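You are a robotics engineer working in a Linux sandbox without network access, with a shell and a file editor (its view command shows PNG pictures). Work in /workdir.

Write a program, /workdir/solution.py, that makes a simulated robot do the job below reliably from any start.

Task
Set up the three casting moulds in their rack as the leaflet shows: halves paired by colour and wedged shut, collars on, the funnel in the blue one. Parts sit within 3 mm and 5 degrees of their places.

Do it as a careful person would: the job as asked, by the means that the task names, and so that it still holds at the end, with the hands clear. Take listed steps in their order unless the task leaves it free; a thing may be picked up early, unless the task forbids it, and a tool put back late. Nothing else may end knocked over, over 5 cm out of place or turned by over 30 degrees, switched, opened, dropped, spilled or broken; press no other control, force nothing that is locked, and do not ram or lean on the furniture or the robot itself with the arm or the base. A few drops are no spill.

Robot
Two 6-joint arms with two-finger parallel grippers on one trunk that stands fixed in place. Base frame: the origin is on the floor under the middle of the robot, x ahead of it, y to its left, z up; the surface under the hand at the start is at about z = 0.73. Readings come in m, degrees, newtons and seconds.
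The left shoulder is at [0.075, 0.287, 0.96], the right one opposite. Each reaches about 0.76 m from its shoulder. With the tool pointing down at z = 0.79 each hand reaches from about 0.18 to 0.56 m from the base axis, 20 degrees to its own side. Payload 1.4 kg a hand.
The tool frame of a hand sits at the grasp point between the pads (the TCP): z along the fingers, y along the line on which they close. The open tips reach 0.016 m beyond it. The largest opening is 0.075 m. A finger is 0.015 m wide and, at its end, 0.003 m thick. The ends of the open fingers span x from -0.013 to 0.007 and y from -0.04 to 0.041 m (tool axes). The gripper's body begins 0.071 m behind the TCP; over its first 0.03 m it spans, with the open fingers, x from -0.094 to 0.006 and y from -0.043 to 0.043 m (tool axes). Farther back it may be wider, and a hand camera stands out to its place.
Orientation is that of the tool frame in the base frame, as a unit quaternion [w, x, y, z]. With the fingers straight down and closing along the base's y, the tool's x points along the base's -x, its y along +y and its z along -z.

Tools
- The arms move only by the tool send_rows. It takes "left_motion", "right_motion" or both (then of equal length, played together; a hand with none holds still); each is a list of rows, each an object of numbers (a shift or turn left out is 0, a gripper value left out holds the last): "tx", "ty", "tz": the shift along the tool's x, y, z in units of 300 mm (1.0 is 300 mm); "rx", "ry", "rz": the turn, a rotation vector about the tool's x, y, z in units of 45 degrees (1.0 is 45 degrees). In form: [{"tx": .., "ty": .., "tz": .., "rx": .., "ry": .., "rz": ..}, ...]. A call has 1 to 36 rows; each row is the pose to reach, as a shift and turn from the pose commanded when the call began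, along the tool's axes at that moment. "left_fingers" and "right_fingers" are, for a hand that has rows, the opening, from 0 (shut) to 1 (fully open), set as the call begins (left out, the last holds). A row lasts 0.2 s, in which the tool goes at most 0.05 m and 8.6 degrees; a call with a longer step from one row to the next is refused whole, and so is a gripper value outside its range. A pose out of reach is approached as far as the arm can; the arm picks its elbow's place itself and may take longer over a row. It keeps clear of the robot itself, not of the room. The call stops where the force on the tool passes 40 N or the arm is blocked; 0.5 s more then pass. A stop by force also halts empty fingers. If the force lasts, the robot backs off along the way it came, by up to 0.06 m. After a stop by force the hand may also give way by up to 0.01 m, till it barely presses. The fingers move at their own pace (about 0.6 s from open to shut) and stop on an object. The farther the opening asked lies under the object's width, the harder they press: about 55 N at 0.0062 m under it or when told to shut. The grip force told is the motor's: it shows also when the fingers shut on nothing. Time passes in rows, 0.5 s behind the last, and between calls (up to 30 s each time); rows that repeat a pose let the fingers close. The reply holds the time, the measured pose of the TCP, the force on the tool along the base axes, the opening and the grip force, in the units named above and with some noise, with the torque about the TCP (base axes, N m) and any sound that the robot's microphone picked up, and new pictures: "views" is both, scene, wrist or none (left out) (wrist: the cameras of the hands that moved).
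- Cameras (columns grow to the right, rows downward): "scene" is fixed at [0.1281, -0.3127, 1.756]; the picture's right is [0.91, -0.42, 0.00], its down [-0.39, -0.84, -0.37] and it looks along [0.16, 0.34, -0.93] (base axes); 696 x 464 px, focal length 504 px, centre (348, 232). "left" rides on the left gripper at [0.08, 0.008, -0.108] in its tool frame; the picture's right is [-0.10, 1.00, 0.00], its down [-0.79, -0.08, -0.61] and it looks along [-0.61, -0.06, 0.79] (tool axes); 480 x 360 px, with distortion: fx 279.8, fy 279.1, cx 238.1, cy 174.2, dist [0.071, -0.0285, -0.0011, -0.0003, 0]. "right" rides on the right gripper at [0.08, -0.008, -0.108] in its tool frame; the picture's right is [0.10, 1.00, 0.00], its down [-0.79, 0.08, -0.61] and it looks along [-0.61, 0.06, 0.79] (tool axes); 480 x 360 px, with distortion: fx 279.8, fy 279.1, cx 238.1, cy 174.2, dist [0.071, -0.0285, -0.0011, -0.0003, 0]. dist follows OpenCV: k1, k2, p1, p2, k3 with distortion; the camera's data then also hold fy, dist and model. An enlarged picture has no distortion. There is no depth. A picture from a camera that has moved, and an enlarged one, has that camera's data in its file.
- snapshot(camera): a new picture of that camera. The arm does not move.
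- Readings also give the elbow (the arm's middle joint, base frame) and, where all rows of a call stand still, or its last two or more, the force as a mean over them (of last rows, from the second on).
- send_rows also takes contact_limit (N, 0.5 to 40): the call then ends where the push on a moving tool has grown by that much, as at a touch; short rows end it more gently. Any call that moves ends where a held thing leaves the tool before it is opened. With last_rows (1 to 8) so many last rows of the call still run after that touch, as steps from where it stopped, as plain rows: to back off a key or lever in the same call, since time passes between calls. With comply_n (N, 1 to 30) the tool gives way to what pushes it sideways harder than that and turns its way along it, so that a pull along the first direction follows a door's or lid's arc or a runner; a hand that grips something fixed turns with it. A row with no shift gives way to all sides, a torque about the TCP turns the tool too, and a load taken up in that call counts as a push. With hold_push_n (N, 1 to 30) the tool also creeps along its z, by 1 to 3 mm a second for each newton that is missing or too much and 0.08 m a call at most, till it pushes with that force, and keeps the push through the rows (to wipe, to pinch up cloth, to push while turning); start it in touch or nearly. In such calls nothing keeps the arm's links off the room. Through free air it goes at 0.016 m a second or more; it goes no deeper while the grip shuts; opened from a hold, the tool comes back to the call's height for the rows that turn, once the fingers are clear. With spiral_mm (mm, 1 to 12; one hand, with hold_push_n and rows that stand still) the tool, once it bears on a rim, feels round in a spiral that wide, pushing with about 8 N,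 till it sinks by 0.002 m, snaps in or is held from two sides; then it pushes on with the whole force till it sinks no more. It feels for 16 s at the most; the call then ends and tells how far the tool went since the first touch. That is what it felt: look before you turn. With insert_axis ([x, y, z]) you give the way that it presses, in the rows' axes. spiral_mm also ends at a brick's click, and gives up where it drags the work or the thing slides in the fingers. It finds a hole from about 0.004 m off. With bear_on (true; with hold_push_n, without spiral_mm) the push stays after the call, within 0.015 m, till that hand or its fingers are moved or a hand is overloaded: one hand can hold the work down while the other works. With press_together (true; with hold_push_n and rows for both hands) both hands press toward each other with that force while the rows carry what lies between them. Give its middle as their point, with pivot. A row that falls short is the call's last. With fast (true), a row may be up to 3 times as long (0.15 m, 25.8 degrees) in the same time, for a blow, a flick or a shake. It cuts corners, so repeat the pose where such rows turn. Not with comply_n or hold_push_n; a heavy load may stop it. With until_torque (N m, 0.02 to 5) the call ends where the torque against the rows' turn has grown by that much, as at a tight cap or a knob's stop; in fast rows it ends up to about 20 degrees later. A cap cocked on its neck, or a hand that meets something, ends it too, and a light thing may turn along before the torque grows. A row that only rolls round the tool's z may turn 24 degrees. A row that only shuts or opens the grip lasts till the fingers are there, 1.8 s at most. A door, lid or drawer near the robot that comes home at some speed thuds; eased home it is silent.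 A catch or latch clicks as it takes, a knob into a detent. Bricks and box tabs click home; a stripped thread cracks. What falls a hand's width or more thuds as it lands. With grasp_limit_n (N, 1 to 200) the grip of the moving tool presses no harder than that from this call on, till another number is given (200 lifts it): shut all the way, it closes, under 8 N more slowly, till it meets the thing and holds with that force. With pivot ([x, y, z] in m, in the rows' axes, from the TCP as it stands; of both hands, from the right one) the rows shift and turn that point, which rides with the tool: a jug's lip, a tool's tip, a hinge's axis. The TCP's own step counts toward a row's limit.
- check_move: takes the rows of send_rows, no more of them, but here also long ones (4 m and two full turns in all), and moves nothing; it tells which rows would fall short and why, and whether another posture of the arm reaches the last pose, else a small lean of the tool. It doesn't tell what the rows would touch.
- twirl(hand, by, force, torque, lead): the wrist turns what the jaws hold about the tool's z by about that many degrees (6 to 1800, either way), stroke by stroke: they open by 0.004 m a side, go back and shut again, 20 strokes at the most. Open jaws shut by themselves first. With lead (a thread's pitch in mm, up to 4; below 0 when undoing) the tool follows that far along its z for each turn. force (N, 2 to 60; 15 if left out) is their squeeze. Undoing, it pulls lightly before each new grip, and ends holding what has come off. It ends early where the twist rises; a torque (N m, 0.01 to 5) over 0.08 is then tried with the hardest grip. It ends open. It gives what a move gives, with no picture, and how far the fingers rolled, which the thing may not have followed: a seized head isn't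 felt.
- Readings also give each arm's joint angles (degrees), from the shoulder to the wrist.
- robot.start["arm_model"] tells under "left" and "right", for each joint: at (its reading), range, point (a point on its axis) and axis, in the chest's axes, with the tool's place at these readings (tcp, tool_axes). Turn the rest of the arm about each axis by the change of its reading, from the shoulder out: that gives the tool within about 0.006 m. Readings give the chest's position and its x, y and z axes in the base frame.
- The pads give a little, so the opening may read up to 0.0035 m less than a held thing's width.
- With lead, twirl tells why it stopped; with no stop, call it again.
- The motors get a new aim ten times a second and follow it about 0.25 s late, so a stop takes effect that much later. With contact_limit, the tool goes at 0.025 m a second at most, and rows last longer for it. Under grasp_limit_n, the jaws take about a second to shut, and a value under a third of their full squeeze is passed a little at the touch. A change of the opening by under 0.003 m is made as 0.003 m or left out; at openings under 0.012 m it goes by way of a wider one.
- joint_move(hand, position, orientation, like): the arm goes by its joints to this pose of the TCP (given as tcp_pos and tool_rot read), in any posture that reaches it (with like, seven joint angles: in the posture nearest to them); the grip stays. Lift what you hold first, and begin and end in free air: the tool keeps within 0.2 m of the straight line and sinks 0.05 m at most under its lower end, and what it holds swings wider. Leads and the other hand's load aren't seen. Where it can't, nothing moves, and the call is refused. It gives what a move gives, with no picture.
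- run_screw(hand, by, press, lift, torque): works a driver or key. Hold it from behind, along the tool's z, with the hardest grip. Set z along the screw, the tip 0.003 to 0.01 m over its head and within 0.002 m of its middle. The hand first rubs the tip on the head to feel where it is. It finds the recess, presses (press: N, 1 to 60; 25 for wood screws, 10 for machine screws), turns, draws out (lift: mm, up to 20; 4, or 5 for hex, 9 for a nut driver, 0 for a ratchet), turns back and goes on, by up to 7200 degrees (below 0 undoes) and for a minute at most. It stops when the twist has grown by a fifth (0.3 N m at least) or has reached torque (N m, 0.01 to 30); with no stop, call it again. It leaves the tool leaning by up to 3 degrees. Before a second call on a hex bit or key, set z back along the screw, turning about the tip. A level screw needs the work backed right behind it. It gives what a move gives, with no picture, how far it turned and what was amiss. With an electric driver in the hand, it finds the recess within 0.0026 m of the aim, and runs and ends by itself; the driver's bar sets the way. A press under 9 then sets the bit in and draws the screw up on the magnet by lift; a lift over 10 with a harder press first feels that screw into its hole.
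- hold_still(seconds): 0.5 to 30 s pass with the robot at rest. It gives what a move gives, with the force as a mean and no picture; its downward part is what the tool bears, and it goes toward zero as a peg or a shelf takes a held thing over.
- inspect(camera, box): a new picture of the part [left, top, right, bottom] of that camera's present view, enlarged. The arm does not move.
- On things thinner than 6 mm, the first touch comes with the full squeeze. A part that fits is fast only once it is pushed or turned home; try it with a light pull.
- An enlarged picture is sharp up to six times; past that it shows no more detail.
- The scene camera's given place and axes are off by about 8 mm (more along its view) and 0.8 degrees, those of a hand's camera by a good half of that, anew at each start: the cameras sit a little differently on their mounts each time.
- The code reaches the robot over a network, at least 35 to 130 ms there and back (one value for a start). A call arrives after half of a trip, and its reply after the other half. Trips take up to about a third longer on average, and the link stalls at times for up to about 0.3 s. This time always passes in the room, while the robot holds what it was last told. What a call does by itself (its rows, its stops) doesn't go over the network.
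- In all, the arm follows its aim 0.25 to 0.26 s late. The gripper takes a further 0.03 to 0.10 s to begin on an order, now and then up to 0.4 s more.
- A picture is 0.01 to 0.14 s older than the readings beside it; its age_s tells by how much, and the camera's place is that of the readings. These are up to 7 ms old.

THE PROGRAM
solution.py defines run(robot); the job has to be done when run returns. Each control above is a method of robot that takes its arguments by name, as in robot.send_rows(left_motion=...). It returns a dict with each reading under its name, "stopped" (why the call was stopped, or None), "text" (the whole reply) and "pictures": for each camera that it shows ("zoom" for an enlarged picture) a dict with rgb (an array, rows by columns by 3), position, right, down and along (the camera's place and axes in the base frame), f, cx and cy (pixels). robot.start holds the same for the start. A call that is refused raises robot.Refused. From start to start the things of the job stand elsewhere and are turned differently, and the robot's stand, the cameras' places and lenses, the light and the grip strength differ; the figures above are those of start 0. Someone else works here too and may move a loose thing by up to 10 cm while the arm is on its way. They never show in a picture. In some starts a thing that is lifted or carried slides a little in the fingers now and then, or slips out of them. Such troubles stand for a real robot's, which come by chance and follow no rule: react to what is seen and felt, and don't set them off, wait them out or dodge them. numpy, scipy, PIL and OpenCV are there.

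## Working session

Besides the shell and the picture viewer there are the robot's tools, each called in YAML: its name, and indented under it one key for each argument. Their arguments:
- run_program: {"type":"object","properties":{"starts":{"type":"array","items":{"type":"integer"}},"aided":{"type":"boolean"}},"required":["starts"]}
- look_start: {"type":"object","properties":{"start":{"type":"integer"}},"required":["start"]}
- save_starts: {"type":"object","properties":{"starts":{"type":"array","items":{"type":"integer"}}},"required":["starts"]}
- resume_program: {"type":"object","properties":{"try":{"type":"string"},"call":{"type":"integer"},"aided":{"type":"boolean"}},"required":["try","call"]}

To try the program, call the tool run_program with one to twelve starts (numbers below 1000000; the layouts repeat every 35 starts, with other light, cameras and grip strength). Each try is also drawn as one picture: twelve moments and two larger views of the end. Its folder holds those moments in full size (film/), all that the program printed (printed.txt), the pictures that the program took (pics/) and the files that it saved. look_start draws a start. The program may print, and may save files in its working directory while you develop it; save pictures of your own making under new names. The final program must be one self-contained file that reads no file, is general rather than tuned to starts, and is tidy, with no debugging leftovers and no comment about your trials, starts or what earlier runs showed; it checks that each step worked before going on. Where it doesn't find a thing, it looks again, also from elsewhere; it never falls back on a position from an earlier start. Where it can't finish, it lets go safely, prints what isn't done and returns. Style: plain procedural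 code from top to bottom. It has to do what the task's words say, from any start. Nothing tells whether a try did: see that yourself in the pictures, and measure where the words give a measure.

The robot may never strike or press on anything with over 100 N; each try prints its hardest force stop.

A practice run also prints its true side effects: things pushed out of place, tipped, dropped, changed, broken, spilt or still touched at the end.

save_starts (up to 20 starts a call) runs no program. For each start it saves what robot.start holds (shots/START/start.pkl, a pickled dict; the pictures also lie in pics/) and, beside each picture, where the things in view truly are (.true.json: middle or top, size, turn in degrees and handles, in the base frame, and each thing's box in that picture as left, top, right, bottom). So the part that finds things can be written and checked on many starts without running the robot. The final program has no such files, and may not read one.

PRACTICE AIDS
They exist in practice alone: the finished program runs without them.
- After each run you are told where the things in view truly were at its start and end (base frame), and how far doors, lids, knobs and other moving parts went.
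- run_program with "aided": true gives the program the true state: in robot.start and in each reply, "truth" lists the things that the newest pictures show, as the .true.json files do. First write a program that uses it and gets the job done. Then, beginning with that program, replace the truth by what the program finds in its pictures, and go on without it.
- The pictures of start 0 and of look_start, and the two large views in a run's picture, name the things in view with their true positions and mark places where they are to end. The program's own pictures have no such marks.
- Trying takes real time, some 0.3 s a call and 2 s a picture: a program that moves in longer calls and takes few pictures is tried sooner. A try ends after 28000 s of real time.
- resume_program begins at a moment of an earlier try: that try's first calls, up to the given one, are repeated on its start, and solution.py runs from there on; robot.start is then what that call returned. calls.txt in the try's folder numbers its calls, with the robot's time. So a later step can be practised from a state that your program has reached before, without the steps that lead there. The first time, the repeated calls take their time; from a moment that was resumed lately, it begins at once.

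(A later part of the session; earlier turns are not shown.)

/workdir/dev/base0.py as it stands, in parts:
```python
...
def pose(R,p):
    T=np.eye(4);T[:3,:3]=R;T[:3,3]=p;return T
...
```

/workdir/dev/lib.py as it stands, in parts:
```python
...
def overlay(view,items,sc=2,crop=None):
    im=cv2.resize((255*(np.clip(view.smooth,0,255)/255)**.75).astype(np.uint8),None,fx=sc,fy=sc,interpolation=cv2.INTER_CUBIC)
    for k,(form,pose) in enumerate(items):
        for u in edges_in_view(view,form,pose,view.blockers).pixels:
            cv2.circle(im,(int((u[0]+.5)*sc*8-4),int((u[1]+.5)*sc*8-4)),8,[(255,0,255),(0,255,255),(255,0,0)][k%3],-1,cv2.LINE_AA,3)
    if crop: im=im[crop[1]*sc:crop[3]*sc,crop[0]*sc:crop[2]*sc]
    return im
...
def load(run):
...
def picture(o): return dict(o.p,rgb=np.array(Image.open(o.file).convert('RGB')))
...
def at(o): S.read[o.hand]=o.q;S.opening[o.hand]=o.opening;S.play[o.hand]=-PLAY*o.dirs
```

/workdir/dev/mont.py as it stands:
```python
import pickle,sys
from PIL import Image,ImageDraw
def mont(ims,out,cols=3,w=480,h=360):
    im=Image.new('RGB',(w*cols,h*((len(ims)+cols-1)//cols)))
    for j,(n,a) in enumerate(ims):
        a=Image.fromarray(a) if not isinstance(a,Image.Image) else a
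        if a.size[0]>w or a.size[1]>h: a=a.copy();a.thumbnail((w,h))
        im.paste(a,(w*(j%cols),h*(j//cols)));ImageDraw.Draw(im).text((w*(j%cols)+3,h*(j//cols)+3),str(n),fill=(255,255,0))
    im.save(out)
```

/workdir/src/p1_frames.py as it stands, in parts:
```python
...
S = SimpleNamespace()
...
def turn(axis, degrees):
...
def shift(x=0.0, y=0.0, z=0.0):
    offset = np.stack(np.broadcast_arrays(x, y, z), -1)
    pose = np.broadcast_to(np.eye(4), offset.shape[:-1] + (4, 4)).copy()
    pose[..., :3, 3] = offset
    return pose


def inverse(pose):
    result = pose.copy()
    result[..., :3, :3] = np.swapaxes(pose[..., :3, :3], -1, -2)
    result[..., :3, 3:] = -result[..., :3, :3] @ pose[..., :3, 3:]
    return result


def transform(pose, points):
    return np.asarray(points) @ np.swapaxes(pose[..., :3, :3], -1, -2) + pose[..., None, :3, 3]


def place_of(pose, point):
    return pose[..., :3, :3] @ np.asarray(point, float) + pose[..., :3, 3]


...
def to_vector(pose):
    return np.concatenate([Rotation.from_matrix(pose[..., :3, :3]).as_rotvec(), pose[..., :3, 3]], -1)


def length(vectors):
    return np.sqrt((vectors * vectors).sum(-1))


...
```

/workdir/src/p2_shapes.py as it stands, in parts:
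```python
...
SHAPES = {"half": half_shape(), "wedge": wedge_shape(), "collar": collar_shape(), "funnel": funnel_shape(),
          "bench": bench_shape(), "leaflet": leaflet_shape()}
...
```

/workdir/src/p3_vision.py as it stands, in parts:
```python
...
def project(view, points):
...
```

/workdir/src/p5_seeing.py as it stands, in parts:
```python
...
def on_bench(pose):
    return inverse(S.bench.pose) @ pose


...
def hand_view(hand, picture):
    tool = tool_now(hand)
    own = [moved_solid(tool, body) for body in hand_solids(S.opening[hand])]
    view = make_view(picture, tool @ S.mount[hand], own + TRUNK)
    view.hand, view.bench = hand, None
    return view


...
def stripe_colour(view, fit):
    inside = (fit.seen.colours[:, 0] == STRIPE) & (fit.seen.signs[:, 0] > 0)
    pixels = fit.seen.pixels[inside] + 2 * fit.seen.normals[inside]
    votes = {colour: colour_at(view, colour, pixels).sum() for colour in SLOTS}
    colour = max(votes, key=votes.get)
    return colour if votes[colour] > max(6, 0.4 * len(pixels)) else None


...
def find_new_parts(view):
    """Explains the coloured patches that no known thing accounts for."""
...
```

```bash
cd /workdir && cat src/p5_seeing.py dev/lib.py dev/hooks.py
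```

```text
# ---------------------------------------------------------------- finding the bench, calibrating

def parts():
    return [thing for thing in S.things if thing.kind != "leaflet"]


def on_bench(pose):
    return inverse(S.bench.pose) @ pose


def middle_of(thing):
    return place_of(thing.pose, SHAPES[thing.kind].middle)


def hand_view(hand, picture):
    tool = tool_now(hand)
    own = [moved_solid(tool, body) for body in hand_solids(S.opening[hand])]
    view = make_view(picture, tool @ S.mount[hand], own + TRUNK)
    view.hand, view.bench = hand, None
    return view


def calibrate_mount(hand, picture):
    """Finds where the camera sits on the hand from the outline of the open fingers."""
    nominal, fingers = camera_mount(hand), finger_outline()
    view = make_view(picture, nominal)
    starts = slide_shape(view, fingers, shift(*np.outer(nominal[:3, 2], np.arange(-0.014, 0.015, 0.002))), 33, stride=2)
    fits = [fit_shape(view, fingers, pose, belief([0.4] * 3, [0.005] * 3), reaches=(12, 8, 5, 3, 2, 2), expected=np.eye(4))
            for _, pose in starts[:6]]
    best = max(fits, key=lambda fit: fit.support, default=NO_FIT)
    if best.support > S.mount_support[hand]:
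        S.mount[hand], S.mount_support[hand] = inverse(best.pose) @ nominal, best.support


def search_bench(view):
    """Looks for the rack anywhere in a picture, starting from pairs of its colour patches."""
    level = S.table + 0.012
    spots = [(y, point_on_level(view, pixel, level + 0.062)) for colour, y in SLOTS.items()
             for pixel, _ in blobs(view.colours[colour] > 0.6, 25)[:8]]
    poses = []
    for y1, first in spots:
        for y2, second in spots:
            if y1 > y2 and abs(length(first - second) / (y1 - y2) - 1) < 0.15:
                yaw = np.degrees(np.arctan2(*(first - second)[1::-1])) - 90
                poses += [shift(*first) @ turn("z", yaw + extra) @ shift(0.047, -y1, -0.062) for extra in (-4, 0, 4)]
    if not poses:
        return NO_FIT
    return find_shape(view, SHAPES["bench"], np.array(poses), 24, belief([3] * 3, [0.015] * 3), tries=6)


def fit_bench(view):
    """The bench as it appears in a picture; the search is wide while the arm is not calibrated."""
    form, pose, blockers = SHAPES["bench"], S.bench.pose, solids_of(S.things)
    if sum(sighting.hand == view.hand for sighting in S.sightings) >= 3:
        fit = find_shape(view, form, pose[None], 9, belief([0.5] * 3, [0.003] * 3), blockers, expected=pose)
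        if fit.support > 0.5 or fit.count < 200:
            return fit
    poses = np.array([shift(z=z) @ pose @ turn("z", yaw) for yaw in range(-4, 5, 2) for z in (-0.008, 0, 0.008)])
    return find_shape(view, form, poses, 48, belief([3] * 3, [0.015] * 3), blockers, expected=pose)


def calibration_misfit(x, bench):
    """Weighted errors of all sightings of the bench, for joint offsets x[:12] and a bench moved by x[12:]."""
    middle, errors = SHAPES["bench"].middle, [x / np.repeat((2.5, 10, 0.05), (12, 1, 3))]
    bench = bench @ shift(*x[13:]) @ turn("z", x[12])
    for offset, hand in zip((x[:6], x[6:12]), SIDE):
        own = [sighting for sighting in S.sightings if sighting.hand == hand]
        if own:
            q, seen, weights = (np.array([getattr(sighting, name) for sighting in own]) for name in ("q", "bench", "weight"))
            seen = tool_at(hand, q + offset) @ S.mount[hand] @ seen
            error = np.c_[to_vector(seen @ inverse(bench))[:, :3], place_of(seen, middle) - place_of(bench, middle)]
            errors.append((weights @ error[..., None]).ravel())
    return np.concatenate(errors + [[(bench[2, 3] + TABLE_Z - S.table) / 0.004]])


def calibrate_arms(view, fit):
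    """Adds a sighting of the bench, then refits the joint offsets and the place of the bench to all of them."""
    lever = np.eye(6)
    lever[3:, :3] = np.cross(np.eye(3), place_of(fit.pose, SHAPES["bench"].middle) - view.camera[:3, 3]).T
    spread = 4 * np.linalg.inv(fit.information) + lever @ np.linalg.inv(belief([0.15] * 3, [0.0008] * 3)) @ lever.T
    S.sightings.append(SimpleNamespace(hand=view.hand, q=joints_now(view.hand) - S.offset[view.hand],
                                       bench=inverse(view.camera) @ fit.pose, weight=np.linalg.inv(np.linalg.cholesky(spread))))
    x = np.r_[S.offset["left"], S.offset["right"], np.zeros(4)]
    for _ in range(3):
        error = calibration_misfit(x, S.bench.pose)
        slope = np.array([calibration_misfit(x + step, S.bench.pose) - error for step in np.eye(16) * 1e-5]).T / 1e-5
        weight = 1 / (1 + (error / 3) ** 2) ** 0.5
        x = x - np.linalg.solve((slope.T * weight) @ slope, (slope.T * weight) @ error)
    S.offset = {"left": x[:6], "right": x[6:12]}
    moved = S.bench.pose @ shift(*x[13:]) @ turn("z", x[12]) @ inverse(S.bench.pose)
    for thing in [S.bench] + S.things:
        thing.pose = moved @ thing.pose


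def take_view(hand, picture):
    """Turns a picture into a view; view.bench is the bench as it appears there, if it does."""
    view = hand_view(hand, picture)
    fit = fit_bench(view) if S.bench else search_bench(view)
    if fit.support > 0.5 and fit.tint > 0.6 and fit.count > (100 if S.bench else 200):
        if S.bench is None:
            S.bench = SimpleNamespace(kind="bench", pose=shift(*fit.pose[:2, 3], S.table - TABLE_Z) @ turn("z", heading(fit.pose)))
        seen = inverse(view.camera) @ fit.pose
        calibrate_arms(view, fit)
        view = hand_view(hand, picture)
        view.bench = view.camera @ seen
    return view


# ---------------------------------------------------------------- finding the parts

def resting(view, form, pose):
    """The pose moved along its line of sight until it rests on the board or on the table."""
    sight = place_of(pose, form.middle) - view.camera[:3, 3]
    for level in (0.0, TABLE_Z):
        drop = S.bench.pose[2, 3] + level - transform(pose, form.corners)[:, 2].min()
        moved = shift(*sight * drop / min(sight[2], -0.02)) @ pose
        x, y, _ = place_of(on_bench(moved), form.middle)
        if BOARD[0] < x < BOARD[1] and BOARD[2] < y < BOARD[3]:
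            break
    return moved


def fit_part(view, kind, starts, blockers):
    """The best fit of a part that rests as in one of these poses, or that plainly leans instead."""
    form = SHAPES[kind]
    level, free = belief((1, 1, 20), (0.02, 0.02, 0.002)), belief([15] * 3, [0.015] * 3)
    fits = [fit_shape(view, form, resting(view, form, pose), level, blockers) for pose in starts]
    best = max(fits, key=lambda fit: fit.score * min(1, fit.count / 50), default=NO_FIT)
    if best.score < 0.72:
        leaning = max([fit_shape(view, form, pose, free, blockers, (10, 8, 5, 5, 3, 2, 2)) for pose in starts],
                      key=lambda fit: fit.score * min(1, fit.count / 50), default=NO_FIT)
        if leaning.score > best.score + 0.13:
            return leaning
    return best


def search_part(view, kind, pixel, blockers):
    """Tries every way in which a part can lie near a pixel."""
    form, poses = SHAPES[kind], []
    for rest in form.rests:
        height = place_of(rest, form.middle)[2]
        spot = point_on_level(view, pixel, S.bench.pose[2, 3] + 1.5 * height)
        yaws = [0] if form.axial and abs(rest[2, 2]) > 0.99 else np.arange(0, 360, 12)
        poses += list(shift(*spot[:2], S.bench.pose[2, 3]) @ turn("z", yaws) @ rest)
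    scale = view.focal[0] / length(spot - view.camera[:3, 3])
    reach = int(0.8 * length(form.corners - form.middle).max() * scale)
    starts = slide_shape(view, form, np.array(poses), reach, blockers, max(2, round(2.5e-3 * scale)))
    return fit_part(view, kind, [pose for _, pose in starts[:5]], blockers)


def stripe_colour(view, fit):
    inside = (fit.seen.colours[:, 0] == STRIPE) & (fit.seen.signs[:, 0] > 0)
    pixels = fit.seen.pixels[inside] + 2 * fit.seen.normals[inside]
    votes = {colour: colour_at(view, colour, pixels).sum() for colour in SLOTS}
    colour = max(votes, key=votes.get)
    return colour if votes[colour] > max(6, 0.4 * len(pixels)) else None


def clues(view):
    """Masks of the pixels that may belong to a part, with the kinds of part that they suggest."""
    palest = view.smooth.min(-1)
    width = int(0.075 * view.focal[0] / (view.camera[2, 3] - S.table)) | 1
    ground = cv2.morphologyEx(palest, cv2.MORPH_OPEN, np.ones((width, width)))
    return [(view.colours[STRIPE] > 0.6, ["half"]), (view.colours[RED] > 0.6, ["funnel", "wedge"]),
            (view.colours[BROWN] > 0.6, ["wedge"]), ((view.colours[WHITE] > 0.5) & (palest > 1.22 * ground + 8), ["collar", "half"])]


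def find_new_parts(view):
    """Explains the coloured patches that no known thing accounts for."""
    patches = [prism(rectangle(-0.056, -0.04, 0.031, 0.062), y - 0.025, y + 0.025) for y in SLOTS.values()]
    known = outline_mask(view, view.blockers + solids_of(S.things) + [moved_solid(S.bench.pose, body) for body in patches], 3)
    for mask, kinds in clues(view):
        for pixel, area in blobs(cv2.erode((mask & ~known).astype(np.uint8), np.ones((2, 2))), 12)[:10]:
            spot = point_on_level(view, pixel, S.bench.pose[2, 3] + 0.03)
            x, y, _ = place_of(inverse(S.bench.pose), spot)
            size = np.sqrt(area) * length(spot - view.camera[:3, 3]) / view.focal[0]
            if known[int(pixel[1]), int(pixel[0])] or not (-0.3 < x < 0.32 and abs(y) < 0.56 and 0.006 < size < 0.12):
                continue
            blockers = solids_of([S.bench] + S.things)
            fit, kind = max([(search_part(view, kind, pixel, blockers), kind) for kind in kinds], key=lambda item: item[0].score)
            S.cands.append((kind, fit, pixel))  # dbg
            if fit.score > 0.55 and fit.share > 0.5:
                thing = SimpleNamespace(kind=kind, pose=fit.pose, colour=stripe_colour(view, fit), fit=fit)
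                S.things.append(thing)
                known |= outline_mask(view, solids_of([thing]), 3)
import pickle,json,sys,time,glob,os
from PIL import Image,ImageDraw
for _f in sorted(glob.glob('/workdir/src/p*.py')): exec(compile(open(_f).read(),_f,'exec'))
exec(open('/workdir/dev/mont.py').read())
np.set_printoptions(precision=4,suppress=True,linewidth=200)
def start(s): return pickle.load(open(f'/workdir/shots/{s}/start.pkl','rb'))
def truth_of(s):
    t={}
    for c in ('scene','left','right'):
        for x in json.load(open(f'/workdir/shots/{s%35}/pics/000_{c}.true.json'))['things']: t[(x['name'],tuple(x['centre']))]=x
    return list(t.values())
def pic_pose(p):
    T=shift(*p['position']);T[:3,:3]=Rotation.from_matrix(np.c_[p['right'],p['down'],p['along']]).as_matrix();return T
def overlay(view,items,sc=2,crop=None):
    im=cv2.resize((255*(np.clip(view.smooth,0,255)/255)**.75).astype(np.uint8),None,fx=sc,fy=sc,interpolation=cv2.INTER_CUBIC)
    for k,(form,pose) in enumerate(items):
        for u in edges_in_view(view,form,pose,view.blockers).pixels:
            cv2.circle(im,(int((u[0]+.5)*sc*8-4),int((u[1]+.5)*sc*8-4)),8,[(255,0,255),(0,255,255),(255,0,0)][k%3],-1,cv2.LINE_AA,3)
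    if crop: im=im[crop[1]*sc:crop[3]*sc,crop[0]*sc:crop[2]*sc]
    return im
exec(open('/workdir/dev/hooks.py').read())
DATA=['011_start0','011_start10','011_start18','012_start8','012_start16','012_start24','012_start26','012_start60','012_start68']
def load(run):
    log=pickle.load(open(f'/workdir/runs/{run}/log.pkl','rb'));out=[];S.read={};S.play={};S.opening={};prev=None;dirs={h:np.zeros(6) for h in SIDE}
    files={c:sorted(glob.glob(f'/workdir/runs/{run}/pics/*_{c}.png'),key=lambda f:int(os.path.basename(f).split('_')[0])) for c in ('left','right','scene','zoom')}
    for i,(name,k,m,tag) in enumerate(log):
        if 'left_tcp_pos' in m:
            take_readings(m)
            if prev:
                for h in SIDE: dirs[h]=np.where(abs(S.read[h]-prev[h])>.3,np.sign(S.read[h]-prev[h]),dirs[h])
            prev=dict(S.read)
        for c,p in m['pictures'].items():
            if not files[c]: continue
            f=files[c].pop(0)
            h=c if c in SIDE else k.get('camera') if c=='zoom' else None
            out.append(SimpleNamespace(i=i,cam=c,hand=h,file=f,p=p,q=S.read.get(h),opening=S.opening.get(h),dirs=dirs.get(h),truth=m.get('truth'),tag=tag))
    return out
def picture(o): return dict(o.p,rgb=np.array(Image.open(o.file).convert('RGB')))
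def run_truth(run,obs):
    tt={}
    for o in obs:
        for t in o.truth or []: tt[t['name'],tuple(np.round(t['centre'],2))]=t
    return _true_things(tt.values())
def reset():
    S.__dict__.clear();S.read={};S.play={};S.opening={};S.offset={h:np.zeros(6) for h in SIDE};S.mount={h:camera_mount(h) for h in SIDE};S.mount_support={h:0 for h in SIDE};S.sightings=[];S.bench=None;S.things=[];S.table=.73;S.cands=[];S.random=np.random.RandomState(0)
def at(o): S.read[o.hand]=o.q;S.opening[o.hand]=o.opening;S.play[o.hand]=-PLAY*o.dirs


# ---- development hooks
import pickle as _pickle, time as _time
np.set_printoptions(precision=4,suppress=True,linewidth=200)
class _Log:
    def __init__(s,robot):
        s.r=robot;s.start=robot.start;s.Refused=robot.Refused;s.log=[];s.truth=robot.start.get('truth');s.note(None,{},robot.start)
    def note(s,name,k,r):
        m={x:v for x,v in r.items() if x not in ('pictures','text')}
        m['pictures']={c:{x:v for x,v in p.items() if x!='rgb'} for c,p in (r.get('pictures') or {}).items()}
        if r.get('truth'): s.truth=r['truth']
        s.log.append((name,{x:v for x,v in k.items() if 'motion' not in x},m,getattr(S,'tag',None)))
    def __getattr__(s,name):
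        def f(**k):
            r=getattr(s.r,name)(**k);s.note(name,k,r)
            if r.get('stopped') or 'out of reach' in r.get('text',''): print('  !!',len(s.log)-1,r.get('stopped'),[l for l in r['text'].split('\n') if 'reach' in l or 'stop' in l])
            return r
        return f
    def save(s): _pickle.dump(s.log,open('log.pkl','wb'))
def _true_things(truth,z0=.742):
    out=[]
    for t in truth:
        n=t['name'];c=np.array(t['centre'],float)
        kind='half' if 'half' in n else 'wedge' if 'wedge' in n else 'collar' if 'collar' in n else 'funnel' if 'funnel' in n else 'bench' if 'rack' in n else 'leaflet' if 'leaflet' in n else None
        if kind is None: continue
        T=shift(*c)@turn('z',t['yaw']+90)
        T={'half':T@turn('z',180)@shift(-.0015,0,-.0425),'wedge':T@shift(.009,0,-.035),'collar':T@shift(z=-.013),'funnel':T@shift(z=-.03),'bench':T@shift(z=-.035),'leaflet':T@shift(-.095,0,-.133)}[kind]
        col={'b':BLUE,'g':GREEN,'y':YELLOW}[n[0]] if kind=='half' else None
        out.append(SimpleNamespace(kind=kind,pose=T,colour=col,centre=c,tilt=t['tilt'],yaw=t['yaw']))
    return out
```

View /workdir/start0/pics/000_scene.png

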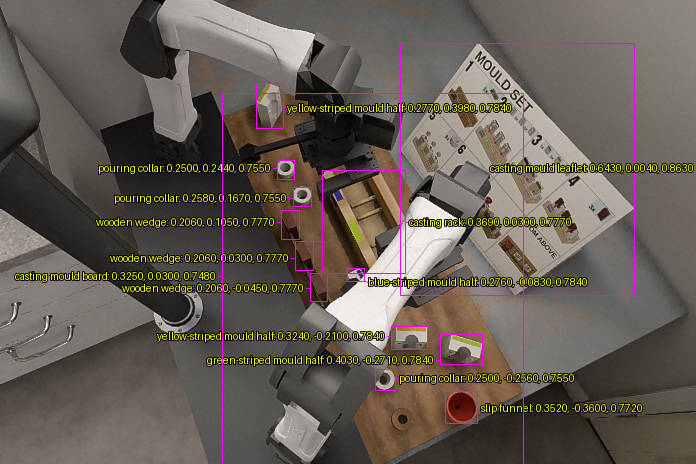

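```bash
cd /workdir && cat dev/e6.py dev/mont.py tmp/c4.py && python -c "
import json
d=json.load(open('shots/0/pics/000_scene.true.json'))
print(d.keys())
for t in d['things']: print(t)
"; ls runs/012_start8 runs/012_start8/pics | head -30
```

```text
def run(robot):
    R=_Log(robot);S.robot=R;S.read={};S.opening={};S.errors={h:np.zeros(18) for h in SIDE};S.random=np.random.RandomState(int(robot.start['left_tcp_pos'][0]*1e4))
    take_readings(robot.start);S.aim=dict(S.read)
    for h in SIDE: send(h,[OVERVIEW],views='wrist')
    tt={}
    for l in R.log:
        for t in l[2].get('truth',[]): tt[t['name'],tuple(np.round(t['centre'],2))]=t
    for h in SIDE: send(h,[PARKED])
    for t in R.snapshot(camera='scene')['truth']: tt[t['name'],tuple(np.round(t['centre'],2))]=t
    th=_true_things(tt.values());S.bench=[t for t in th if t.kind=='bench'][0];S.things=[t for t in th if t.kind!='bench']
    if not any(t.kind=='leaflet' for t in th): S.things+=[SimpleNamespace(kind='leaflet',pose=S.bench.pose@shift(.14,y,-.012),colour=None) for y in (-.14,.14)];print('no leaflet')
    rs=S.random
    try:
      for h in SIDE:
        sol=obstacles();n=0
        parts=[t for t in S.things if t.kind!='leaflet' and (t.pose[1,3]-S.bench.pose[1,3])*SIDE[h]>-.03]
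        jobs=[(t.centre,rs.uniform(.19,.25),1) for t in parts]+[(place_of(S.bench.pose,(rs.uniform(-.15,.1),SIDE[h]*rs.uniform(-.05,.38),0)),rs.uniform(.3,.45),0) for k in range(5)]+[(place_of(S.bench.pose,(rs.uniform(-.03,.02),rs.uniform(-.1,.1),0.03)),rs.uniform(.2,.33),0) for k in range(7)]
        for tg,dist,near in jobs:
            N=600;C=camera_mount(h)
            T=turn('z',rs.uniform(-150,150,N))@turn('y',rs.uniform(-45,25,N)*rs.rand(N))@turn('x',rs.uniform(-25,25,N)*rs.rand(N))@DOWN
            d=T[:,:3,:3]@C[:3,:3]@unit(np.array([0,-.33,1]));T[:,:3,3]=tg-d*dist-T[:,:3,:3]@C[:3,3]
            q=joints_for(h,T);loc=transform(inverse(S.bench.pose),T[:,:3,3]);q=q[(joint_room(q)>4)&(d[:,2]<-.6)&(loc[:,0]<.2)&(abs(loc[:,1])<.45)]
            q=q[arm_gaps(h,q,OPEN,sol)>.025] if len(q) else q
            if not len(q): continue
            S.tag=(h,near)
            try: travel(h,q[0]);R.snapshot(camera=h)
            except Trouble as e: print(e,q[0])
    finally: R.save()
import pickle,sys
from PIL import Image,ImageDraw
def mont(ims,out,cols=3,w=480,h=360):
    im=Image.new('RGB',(w*cols,h*((len(ims)+cols-1)//cols)))
    for j,(n,a) in enumerate(ims):
        a=Image.fromarray(a) if not isinstance(a,Image.Image) else a
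        if a.size[0]>w or a.size[1]>h: a=a.copy();a.thumbnail((w,h))
        im.paste(a,(w*(j%cols),h*(j//cols)));ImageDraw.Draw(im).text((w*(j%cols)+3,h*(j//cols)+3),str(n),fill=(255,255,0))
    im.save(out)
exec(open('dev/lib.py').read())
ims=[]
for run in DATA:
    obs=[o for o in load(run) if o.cam in SIDE];th=run_truth(run,obs);B=[t for t in th if t.kind=='bench'][0].pose;reset();t0=time.time();msg=''
    for o in obs[:4]: calibrate_mount(o.hand,picture(o));msg+='%.2f '%S.mount_support[o.hand]
    for o in obs:
        at(o);v=take_view(o.hand,picture(o));msg+='-' if v.bench is None else '%d'%min(9,1000*length(to_vector(inverse(v.bench)@S.bench.pose)[3:]))
    print(run,msg,(to_vector(inverse(B)@S.bench.pose)*[57,57,57,1e3,1e3,1e3]).round(1),round(time.time()-t0,1))
    pickle.dump((dict(S.__dict__),obs,th),open(f'tmp/st_{run}.pkl','wb'))
    L=[t for t in th if t.kind=='leaflet']
    if L:
        for o in obs[2:4]: at(o);ims.append((run,overlay(hand_view(o.hand,picture(o)),[(SHAPES['leaflet'],S.bench.pose@inverse(B)@L[0].pose)],1)))
mont(ims[:6],'tmp/a.png')
dict_keys(['time_s', 'things'])
{'name': 'blue-striped mould half', 'centre': [0.438, 0.233, 0.784], 'size': [0.058, 0.031, 0.085], 'yaw': 79.0, 'tilt': 0, 'foot_top_z': [0.742, 0.827]}
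{'name': 'blue-striped mould half', 'centre': [0.276, -0.083, 0.784], 'size': [0.058, 0.031, 0.085], 'yaw': -89.0, 'tilt': 0, 'foot_top_z': [0.742, 0.827], 'box': [347, 268, 364, 281]}
{'name': 'wooden wedge', 'centre': [0.206, 0.105, 0.777], 'size': [0.04, 0.018, 0.07], 'yaw': -90.0, 'tilt': 0, 'foot_top_z': [0.742, 0.812], 'box': [281, 210, 299, 239]}
{'name': 'pouring collar', 'centre': [0.25, 0.244, 0.755], 'size': [0.039, 0.039, 0.026], 'yaw': -77.0, 'tilt': 0, 'foot_top_z': [0.742, 0.768], 'box': [277, 160, 294, 179]}
{'name': 'green-striped mould half', 'centre': [0.392, 0.352, 0.784], 'size': [0.058, 0.031, 0.085], 'yaw': -159.0, 'tilt': 0, 'foot_top_z': [0.742, 0.827]}
{'name': 'green-striped mould half', 'centre': [0.403, -0.271, 0.784], 'size': [0.058, 0.031, 0.085], 'yaw': -42.0, 'tilt': 0, 'foot_top_z': [0.742, 0.827], 'box': [440, 334, 482, 364]}
{'name': 'wooden wedge', 'centre': [0.206, 0.03, 0.777], 'size': [0.04, 0.018, 0.07], 'yaw': -90.0, 'tilt': 0, 'foot_top_z': [0.742, 0.812], 'box': [295, 241, 313, 270]}
{'name': 'pouring collar', 'centre': [0.258, 0.167, 0.755], 'size': [0.039, 0.039, 0.026], 'yaw': 140.0, 'tilt': 0, 'foot_top_z': [0.742, 0.768], 'box': [293, 187, 311, 206]}
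{'name': 'yellow-striped mould half', 'centre': [0.277, 0.398, 0.784], 'size': [0.058, 0.031, 0.085], 'yaw': 41.0, 'tilt': 0, 'foot_top_z': [0.742, 0.827], 'box': [256, 83, 283, 128]}
{'name': 'yellow-striped mould half', 'centre': [0.324, -0.21, 0.784], 'size': [0.058, 0.031, 0.085], 'yaw': -27.0, 'tilt': 0, 'foot_top_z': [0.742, 0.827], 'box': [391, 326, 427, 349]}
{'name': 'wooden wedge', 'centre': [0.206, -0.045, 0.777], 'size': [0.04, 0.018, 0.07], 'yaw': -90.0, 'tilt': 0, 'foot_top_z': [0.742, 0.812], 'box': [310, 273, 327, 301]}
{'name': 'pouring collar', 'centre': [0.25, -0.256, 0.755], 'size': [0.039, 0.039, 0.026], 'yaw': -115.0, 'tilt': 0, 'foot_top_z': [0.742, 0.768], 'box': [375, 369, 395, 390]}
{'name': 'slip funnel', 'centre': [0.352, -0.36, 0.772], 'size': [0.056, 0.056, 0.06], 'yaw': 59.0, 'tilt': 0, 'foot_top_z': [0.742, 0.802], 'box': [445, 391, 477, 423]}
{'name': 'casting rack', 'centre': [0.369, 0.03, 0.777], 'size': [0.31, 0.112, 0.07], 'yaw': -90.0, 'tilt': 0, 'foot_top_z': [0.742, 0.812], 'box': [322, 170, 405, 273]}
{'name': 'casting mould board', 'centre': [0.325, 0.03, 0.748], 'size': [0.84, 0.33, 0.036], 'yaw': -90.0, 'tilt': 0, 'foot_top_z': [0.73, 0.766], 'box': [222, 93, 523, 464]}
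{'name': 'casting mould leaflet', 'centre': [0.643, 0.004, 0.863], 'size': [0.42, 0.193, 0.265], 'yaw': -81.0, 'tilt': 0, 'foot_top_z': [0.73, 0.995], 'box': [400, 43, 634, 295]}
runs/012_start8:
calls.txt
film
film.png
log.pkl
pics
printed.txt
solution.py

runs/012_start8/pics:
000_left.json
000_left.png
000_right.json
000_right.png
000_scene.json
000_scene.png
001_left.json
001_left.png
002_right.json
002_right.png
006_scene.json
006_scene.png
008_left.json
008_left.png
011_left.json
011_left.png
013_left.json
013_left.png
016_left.json
016_left.png
```

```bash
cd /workdir && cat > tmp/d1.py <<'EOF'
exec(open('dev/lib.py').read())
def match(th,kind,pose,M):
    c=place_of(pose,SHAPES[kind].middle)
    best=min([t for t in th if t.kind not in('bench','leaflet')],key=lambda t:length(place_of(M,t.centre)-c))
    return best,place_of(M,best.centre)-c
rows=[]
for run in sys.argv[1:]:
    st,obs,th=pickle.load(open(f'tmp/st_{run}.pkl','rb'));S.__dict__.update(st)
    B=[t for t in th if t.kind=='bench'][0].pose;M=S.bench.pose@inverse(B)
    t0=time.time()
    for n,o in enumerate(obs):
        if n>=4 and n%2: continue
        at(o);v=hand_view(o.hand,picture(o));S.things=[];S.cands=[]
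        find_new_parts(v)
        for kind,fit,pixel in S.cands:
            if fit.count==0: continue
            t,d=match(th,kind,fit.pose,M)
            ang=np.degrees(length(to_vector(inverse(M@t.pose)@fit.pose)[:3])) if kind in('half','wedge') else np.degrees(np.arccos(fit.pose[2,2]))
            rows.append((run,n,kind,t.kind,length(d)*1e3,ang,t.tilt,fit.score,fit.support,fit.tint,fit.share,fit.count,length(fit.pose[:3,3]-v.camera[:3,3]),stripe_colour(v,fit),t.colour,fit.pose,pixel))
    print(run,time.time()-t0)
pickle.dump(rows,open(f'tmp/d1_{sys.argv[1]}.pkl','wb'))
EOF
export OMP_NUM_THREADS=1; (python tmp/d1.py 011_start0 011_start10 011_start18 012_start8 & python tmp/d1.py 012_start16 012_start24 012_start26 012_start60 012_start68; wait)
cat > tmp/d2.py <<'EOF'
import pickle,glob,numpy as np
rows=sum([pickle.load(open(f,'rb')) for f in glob.glob('tmp/d1_*.pkl')],[])
for kind in ('half','wedge','collar','funnel'):
    R=[r for r in rows if r[2]==kind]
    print(kind,len(R))
    for lo,hi in ((0,.3),(.3,.4),(.4,.5),(.5,.55),(.55,.6),(.6,.7),(.7,.8),(.8,1.1)):
        Q=[r for r in R if lo<=r[7]<hi and r[10]>.5]
        good=[r for r in Q if r[3]==kind and r[4]<6 and (r[5]<10 or r[6]>5)]
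        near=[r for r in Q if r[3]==kind and r[4]<25]
        print('  ',lo,len(Q),'good',len(good),'near',len(near)-len(good),'false',len(Q)-len(near), 'err',np.round(np.median([r[4] for r in good]),1) if good else '', 'col',sum(r[13]==r[14] for r in near),sum(r[13] is None for r in near))
EOF
python tmp/d2.py
```

```text
011_start0 57.918692111968994
011_start10 76.58320927619934
011_start18 50.596256494522095
012_start8 59.05317997932434
012_start16 59.06759452819824
012_start24 53.59375
012_start26 49.165369272232056
012_start60 52.43104004859924
012_start68 52.15685677528381
half 1224
   0 98 good 0 near 0 false 98 err  col 0 0
   0.3 98 good 2 near 0 false 96 err 1.7 col 0 2
   0.4 112 good 0 near 2 false 110 err  col 0 2
   0.5 52 good 0 near 8 false 44 err  col 1 7
   0.55 44 good 3 near 6 false 35 err 2.4 col 6 3
   0.6 83 good 18 near 19 false 46 err 2.9 col 29 8
   0.7 118 good 31 near 45 false 42 err 3.0 col 58 18
   0.8 114 good 30 near 50 false 34 err 3.6 col 59 21
wedge 890
   0 153 good 0 near 1 false 152 err  col 1 1
   0.3 123 good 0 near 3 false 120 err  col 3 3
   0.4 106 good 0 near 0 false 106 err  col 0 0
   0.5 41 good 0 near 1 false 40 err  col 1 1
   0.55 34 good 1 near 4 false 29 err 2.9 col 5 5
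   0.6 63 good 8 near 13 false 42 err 2.7 col 21 21
   0.7 73 good 17 near 25 false 31 err 2.2 col 42 42
   0.8 62 good 22 near 32 false 8 err 3.2 col 54 54
collar 435
   0 42 good 0 near 2 false 40 err  col 2 2
   0.3 30 good 0 near 0 false 30 err  col 0 0
   0.4 26 good 0 near 0 false 26 err  col 0 0
   0.5 16 good 0 near 0 false 16 err  col 0 0
   0.55 13 good 1 near 0 false 12 err 6.0 col 1 1
   0.6 22 good 8 near 4 false 10 err 4.3 col 12 12
   0.7 45 good 15 near 18 false 12 err 3.9 col 33 33
   0.8 49 good 25 near 18 false 6 err 3.4 col 43 43
funnel 43
   0 1 good 0 near 0 false 1 err  col 0 0
   0.3 0 good 0 near 0 false 0 err  col 0 0
   0.4 1 good 0 near 0 false 1 err  col 0 0
   0.5 0 good 0 near 0 false 0 err  col 0 0
   0.55 4 good 2 near 2 false 0 err 3.4 col 4 4
   0.6 8 good 4 near 4 false 0 err 2.6 col 8 8
   0.7 4 good 4 near 0 false 0 err 2.5 col 4 4
   0.8 0 good 0 near 0 false 0 err  col 0 0
```

```bash
cd /workdir && cat > tmp/d3.py <<'EOF'
import pickle,glob,numpy as np
rows=sum([pickle.load(open(f,'rb')) for f in sorted(glob.glob('tmp/d1_*.pkl'))],[])
k=0
for r in rows:
    if r[7]>.75 and r[10]>.5 and not(r[3]==r[2] and r[4]<6 and (r[5]<10 or r[6]>5)):
        k+=1
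        if k%5==0: print(r[0],r[1],r[2],r[3],'err %.0f ang %.0f tilt %d score %.2f share %.2f n %d dist %.2f'%(r[4],r[5],r[6],r[7],r[10],r[11],r[12]),r[13],r[14])
EOF
python tmp/d3.py
```

```text
011_start0 3 half half err 9 ang 0 tilt 0 score 0.75 share 1.00 n 158 dist 0.43 5 5
011_start0 8 wedge wedge err 16 ang 0 tilt 0 score 0.94 share 1.00 n 28 dist 0.26 None None
011_start0 26 half half err 7 ang 180 tilt 0 score 0.92 share 1.00 n 60 dist 0.26 None 3
011_start0 30 half half err 7 ang 180 tilt 0 score 0.80 share 1.00 n 72 dist 0.36 None 5
011_start0 36 half half err 9 ang 0 tilt 0 score 0.90 share 0.61 n 36 dist 0.23 3 3
011_start0 38 collar collar err 15 ang 0 tilt 0 score 0.88 share 0.72 n 94 dist 0.40 None None
011_start10 3 half half err 47 ang 1 tilt 0 score 0.83 share 1.00 n 96 dist 0.44 4 4
011_start10 20 wedge wedge err 33 ang 1 tilt 0 score 0.77 share 0.54 n 52 dist 0.34 None None
011_start10 26 wedge wedge err 43 ang 7 tilt 0 score 0.92 share 1.00 n 35 dist 0.28 None None
011_start10 32 half half err 36 ang 0 tilt 0 score 0.77 share 0.95 n 151 dist 0.55 5 5
011_start10 36 half half err 91 ang 118 tilt 90 score 0.77 share 0.84 n 106 dist 0.52 None 3
011_start18 0 collar collar err 6 ang 2 tilt 0 score 0.78 share 0.65 n 72 dist 0.37 None None
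011_start18 10 wedge wedge err 5 ang 180 tilt 0 score 0.81 share 0.52 n 25 dist 0.37 None None
011_start18 26 wedge wedge err 7 ang 179 tilt 81 score 0.76 share 0.57 n 68 dist 0.33 None None
012_start8 0 collar collar err 11 ang 0 tilt 0 score 0.83 share 0.57 n 58 dist 0.37 None None
012_start8 2 half half err 6 ang 0 tilt 0 score 0.83 share 0.80 n 126 dist 0.41 4 4
012_start8 6 half half err 9 ang 0 tilt 0 score 0.82 share 0.76 n 120 dist 0.30 3 3
012_start8 10 half half err 17 ang 90 tilt 90 score 0.78 share 1.00 n 72 dist 0.24 None 5
012_start8 14 half half err 7 ang 0 tilt 0 score 0.85 share 1.00 n 103 dist 0.39 4 4
012_start8 18 wedge funnel err 24 ang 142 tilt 65 score 0.79 share 0.85 n 57 dist 0.67 None None
012_start8 28 half half err 13 ang 1 tilt 0 score 0.81 share 0.83 n 85 dist 0.33 3 3
012_start16 0 collar collar err 18 ang 0 tilt 0 score 0.79 share 0.76 n 74 dist 0.35 None None
012_start16 2 collar collar err 18 ang 0 tilt 0 score 0.83 share 0.73 n 91 dist 0.44 None None
012_start16 4 half half err 33 ang 1 tilt 0 score 0.91 share 0.84 n 159 dist 0.29 5 5
012_start16 12 half half err 13 ang 0 tilt 0 score 0.78 share 0.77 n 122 dist 0.43 5 5
012_start16 14 half half err 13 ang 0 tilt 0 score 0.82 share 0.70 n 111 dist 0.41 5 5
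012_start16 28 half half err 37 ang 0 tilt 0 score 0.87 share 0.79 n 125 dist 0.25 3 3
012_start16 38 wedge wedge err 21 ang 81 tilt 81 score 0.86 share 0.60 n 61 dist 0.36 None None
012_start24 12 half half err 6 ang 1 tilt 0 score 0.83 share 0.89 n 140 dist 0.58 4 4
012_start24 34 half half err 4 ang 180 tilt 0 score 0.80 share 0.93 n 50 dist 0.32 None 5
012_start26 2 wedge wedge err 7 ang 55 tilt 55 score 0.81 share 0.99 n 119 dist 0.51 None None
012_start26 10 half half err 5 ang 180 tilt 0 score 0.84 share 0.82 n 49 dist 0.40 None 4
012_start26 28 wedge wedge err 9 ang 55 tilt 55 score 0.81 share 1.00 n 120 dist 0.61 None None
012_start60 0 wedge wedge err 20 ang 81 tilt 81 score 0.86 share 0.56 n 57 dist 0.42 None None
012_start60 1 collar collar err 24 ang 0 tilt 0 score 0.84 share 0.88 n 66 dist 0.36 None None
012_start60 2 half half err 18 ang 1 tilt 0 score 0.77 share 0.87 n 137 dist 0.53 3 3
012_start60 4 half half err 21 ang 1 tilt 0 score 0.77 share 0.92 n 122 dist 0.28 3 3
012_start60 8 collar collar err 24 ang 1 tilt 0 score 0.83 share 0.75 n 89 dist 0.24 None None
012_start60 12 wedge wedge err 23 ang 81 tilt 81 score 0.94 share 0.98 n 85 dist 0.50 None None
012_start60 20 wedge wedge err 25 ang 179 tilt 81 score 0.80 share 0.74 n 86 dist 0.41 None None
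012_start60 26 wedge wedge err 22 ang 81 tilt 81 score 0.87 share 0.61 n 62 dist 0.35 None None
012_start60 30 wedge wedge err 24 ang 81 tilt 81 score 0.97 share 0.60 n 61 dist 0.61 None None
012_start60 34 wedge wedge err 21 ang 180 tilt 81 score 0.77 share 0.78 n 80 dist 0.38 None None
012_start60 38 wedge wedge err 22 ang 81 tilt 81 score 0.96 share 0.75 n 77 dist 0.31 None None
012_start68 14 wedge wedge err 20 ang 106 tilt 0 score 0.81 share 0.56 n 27 dist 0.36 None None
012_start68 36 half half err 2 ang 180 tilt 0 score 0.79 share 0.72 n 90 dist 0.51 None 3
```

```bash
cd /workdir && cat > tmp/d4.py <<'EOF'
exec(open('dev/lib.py').read())
rows=sum([pickle.load(open(f,'rb')) for f in sorted(glob.glob('tmp/d1_*.pkl'))],[])
for run in sys.argv[1:]:
    st,obs,th=pickle.load(open(f'tmp/st_{run}.pkl','rb'));S.__dict__.update(st)
    B=[t for t in th if t.kind=='bench'][0].pose
    print(run,S.offset,to_vector(inverse(B)@S.bench.pose),len([t for t in th if t.kind=='bench']))
    for t in th: print('   ',t.kind,t.colour,place_of(inverse(B),t.centre).round(3),t.tilt)
    for r in rows:
        if r[0]==run and r[7]>.8 and r[10]>.5 and r[11]>60: print(r[1],obs[r[1]].hand,r[2],place_of(on_bench(r[15]),SHAPES[r[2]].middle).round(3),round(r[4]))
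EOF
python tmp/d4.py 012_start60
```

```text
012_start60 {'left': array([-3.6876,  0.2257,  0.9155,  1.5596, -3.4316, -3.8438]), 'right': array([ 1.9644,  0.1259,  0.2861, -3.0665, -0.1683,  3.1782])} [ 0.      0.      0.0398  0.0008  0.0127 -0.0022] 1
    half 3 [0.066 0.322 0.042] 0
    half 3 [ 0.018 -0.297  0.042] 0
    wedge None [-0.102  0.128  0.004] 81
    collar None [-0.118  0.357  0.013] 0
    half 4 [0.109 0.146 0.042] 0
    half 4 [-0.037 -0.227  0.042] 0
    wedge None [-0.163  0.     0.035] 0
    collar None [-0.114  0.22   0.013] 0
    half 5 [0.035 0.213 0.042] 0
    half 5 [ 0.077 -0.223  0.042] 0
    wedge None [-0.127 -0.064  0.004] 81
    collar None [-0.105 -0.302  0.013] 0
    funnel None [-0.019 -0.379  0.03 ] 0
    bench None [0.    0.    0.035] 0
    leaflet None [0.272 0.076 0.121] 0
0 right half [ 0.021 -0.306  0.042] 11
0 right collar [-0.133 -0.31   0.013] 21
1 left wedge [-0.131  0.132  0.002] 21
1 left collar [-0.148  0.228  0.013] 24
1 left half [0.074 0.332 0.043] 20
2 left collar [-0.146  0.228  0.013] 25
3 right half [-0.055 -0.233  0.042] 6
4 left half [0.035 0.218 0.042] 14
6 left half [0.037 0.216 0.041] 14
8 left collar [-0.154  0.37   0.013] 26
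8 left collar [-0.147  0.227  0.012] 24
10 left wedge [-0.127  0.13   0.003] 25
10 left collar [-0.144  0.226  0.013] 27
12 left wedge [-0.129  0.132  0.004] 23
14 left wedge [-0.136  0.133  0.009] 18
20 left wedge [-0.219 -0.006  0.034] 26
20 left wedge [-0.164 -0.069  0.01 ] 25
20 left collar [-0.147  0.224  0.013] 26
22 right collar [-0.138 -0.309  0.014] 17
24 right wedge [-0.128  0.137  0.005] 24
26 right wedge [-0.13   0.137  0.004] 22
30 right half [ 0.02  -0.308  0.042] 10
30 right wedge [-0.161 -0.066  0.008] 26
30 right wedge [-0.13   0.128  0.004] 24
32 right wedge [-0.131  0.129  0.004] 22
34 right collar [-0.147  0.232  0.013] 24
38 right wedge [-0.13   0.133  0.004] 22
```

```bash
cd /workdir && python - <<'EOF'
s=open('src/p5_seeing.py').read()
s=s.replace('''    moved = S.bench.pose @ shift(*x[13:]) @ turn("z", x[12]) @ inverse(S.bench.pose)
    for thing in [S.bench] + S.things:
        thing.pose = moved @ thing.pose
''','''    bench = S.bench.pose @ shift(*x[13:]) @ turn("z", x[12])
    for thing in S.things:
        thing.pose = bench @ on_bench(thing.pose)
    S.bench.pose = bench
''')
open('src/p5_seeing.py','w').write(s)
s=open('src/p2_shapes.py').read()
open('src/p2_shapes.py','w').write(s)
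EOF
export OMP_NUM_THREADS=1; python tmp/c4.py; (python tmp/d1.py 011_start0 011_start10 011_start18 012_start8 & python tmp/d1.py 012_start16 012_start24 012_start26 012_start60 012_start68; wait) >/dev/null; python tmp/d2.py
```

```text
011_start0 0.94 0.83 0.93 0.94 000020--11--110101022002-200-3--0111121101 [ 0.   0.  -1.  -0.6 -5.3  0.1] 4.1
011_start10 0.93 0.94 0.94 0.93 0000-2-121213--11111111-111---02202111101 [ 0.   0.  -0.1  0.4 -0.5  0.8] 3.9
011_start18 0.91 0.79 0.81 0.91 0000001-0011120000-03-12221110110 [ 0.   0.  -0.  -3.1 -0.6 -2.1] 3.5
012_start8 0.92 0.93 0.93 0.92 000101---0-1-201111211-2421---1231121111 [ 0.   0.   0.4  4.2  4.1 -1.4] 3.8
012_start16 0.87 0.92 0.92 0.87 0000----0-2-011001010101-011-113120101000 [ 0.   0.   0.6 -8.1  1.   0.5] 4.0
012_start24 0.84 0.91 0.92 0.86 -000-0--1-1101011110101--1-13-112022 [ 0.   0.  -0.4  2.6 -2.9 -2.3] 3.4
012_start26 0.91 0.82 0.83 0.91 0-0122-111-20-10100212-1--1-4112102111 [ 0.   0.   0.5  4.2  7.6 -1.4] 3.5
012_start60 0.88 0.88 0.92 0.90 00021----1311322111221-13-1---21221112021 [ 0.   0.   2.4 -1.8 13.8 -2.6] 3.7
012_start68 0.89 0.92 0.92 0.89 00011--10-51-1112110--2-1--21-2-0111001 [ 0.   0.   0.1 -5.1  0.2  0.2] 3.5
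half 1188
   0 90 good 0 near 0 false 90 err  col 0 0
   0.3 90 good 1 near 3 false 86 err 1.8 col 0 4
   0.4 117 good 2 near 3 false 112 err 1.3 col 1 4
   0.5 42 good 3 near 4 false 35 err 2.1 col 2 5
   0.55 41 good 9 near 6 false 26 err 2.7 col 9 6
   0.6 79 good 27 near 16 false 36 err 2.9 col 26 17
   0.7 115 good 78 near 16 false 21 err 2.9 col 74 20
   0.8 115 good 84 near 23 false 8 err 2.7 col 83 24
wedge 868
   0 156 good 0 near 1 false 155 err  col 1 1
   0.3 118 good 0 near 6 false 112 err  col 6 6
   0.4 93 good 0 near 1 false 92 err  col 1 1
   0.5 42 good 0 near 1 false 41 err  col 1 1
   0.55 37 good 2 near 3 false 32 err 1.7 col 5 5
   0.6 49 good 13 near 10 false 26 err 1.9 col 23 23
   0.7 77 good 48 near 12 false 17 err 2.0 col 60 60
   0.8 66 good 47 near 15 false 4 err 2.5 col 62 62
collar 413
   0 35 good 0 near 2 false 33 err  col 2 2
   0.3 24 good 0 near 1 false 23 err  col 1 1
   0.4 29 good 0 near 0 false 29 err  col 0 0
   0.5 7 good 1 near 0 false 6 err 1.2 col 1 1
   0.55 8 good 0 near 0 false 8 err  col 0 0
   0.6 27 good 22 near 0 false 5 err 2.3 col 22 22
   0.7 47 good 37 near 6 false 4 err 2.5 col 43 43
   0.8 51 good 48 near 1 false 2 err 2.9 col 49 49
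funnel 49
   0 1 good 0 near 0 false 1 err  col 0 0
   0.3 0 good 0 near 0 false 0 err  col 0 0
   0.4 0 good 0 near 0 false 0 err  col 0 0
   0.5 2 good 2 near 0 false 0 err 2.9 col 2 2
   0.55 6 good 6 near 0 false 0 err 3.8 col 6 6
   0.6 5 good 5 near 0 false 0 err 2.7 col 5 5
   0.7 5 good 5 near 0 false 0 err 2.9 col 5 5
   0.8 0 good 0 near 0 false 0 err  col 0 0
```

```bash
cd /workdir && cat > tmp/d5.py <<'EOF'
exec(open('dev/lib.py').read())
rows=sum([pickle.load(open(f,'rb')) for f in sorted(glob.glob('tmp/d1_*.pkl'))],[])
ims=[];cache={}
def crop(v,kind,pose,size=120):
    px=project(v,transform(pose,SHAPES[kind].corners))[0];c=px.mean(0);r=max(25,abs(px-c).max()*1.5)
    im=overlay(v,[(SHAPES[kind],pose)],3);M=np.array([[size/(6*r),0,size/2-c[0]*size/(2*r)],[0,size/(6*r),size/2-c[1]*size/(2*r)]])
    return cv2.warpAffine(im,M,(size,size),flags=cv2.INTER_AREA)
sel=[r for r in rows if r[7]>.66 and r[10]>.5 and r[11]>35 and not(r[3]==r[2] and r[4]<8 and (r[5]<10 or r[6]>5))]
print(len(sel))
for r in sel[:70]:
    st,obs,th=pickle.load(open(f'tmp/st_{r[0]}.pkl','rb'));S.__dict__.update(st);o=obs[r[1]];at(o);v=hand_view(o.hand,picture(o))
    ims.append(('%s %.2f n%d\ne%.0f a%.0f'%(r[2][0],r[7],r[11],r[4],r[5]),crop(v,r[2],r[15],130)))
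mont(ims,'tmp/a.png',10,130,130)
EOF
python tmp/d5.py
```

```text
116
```

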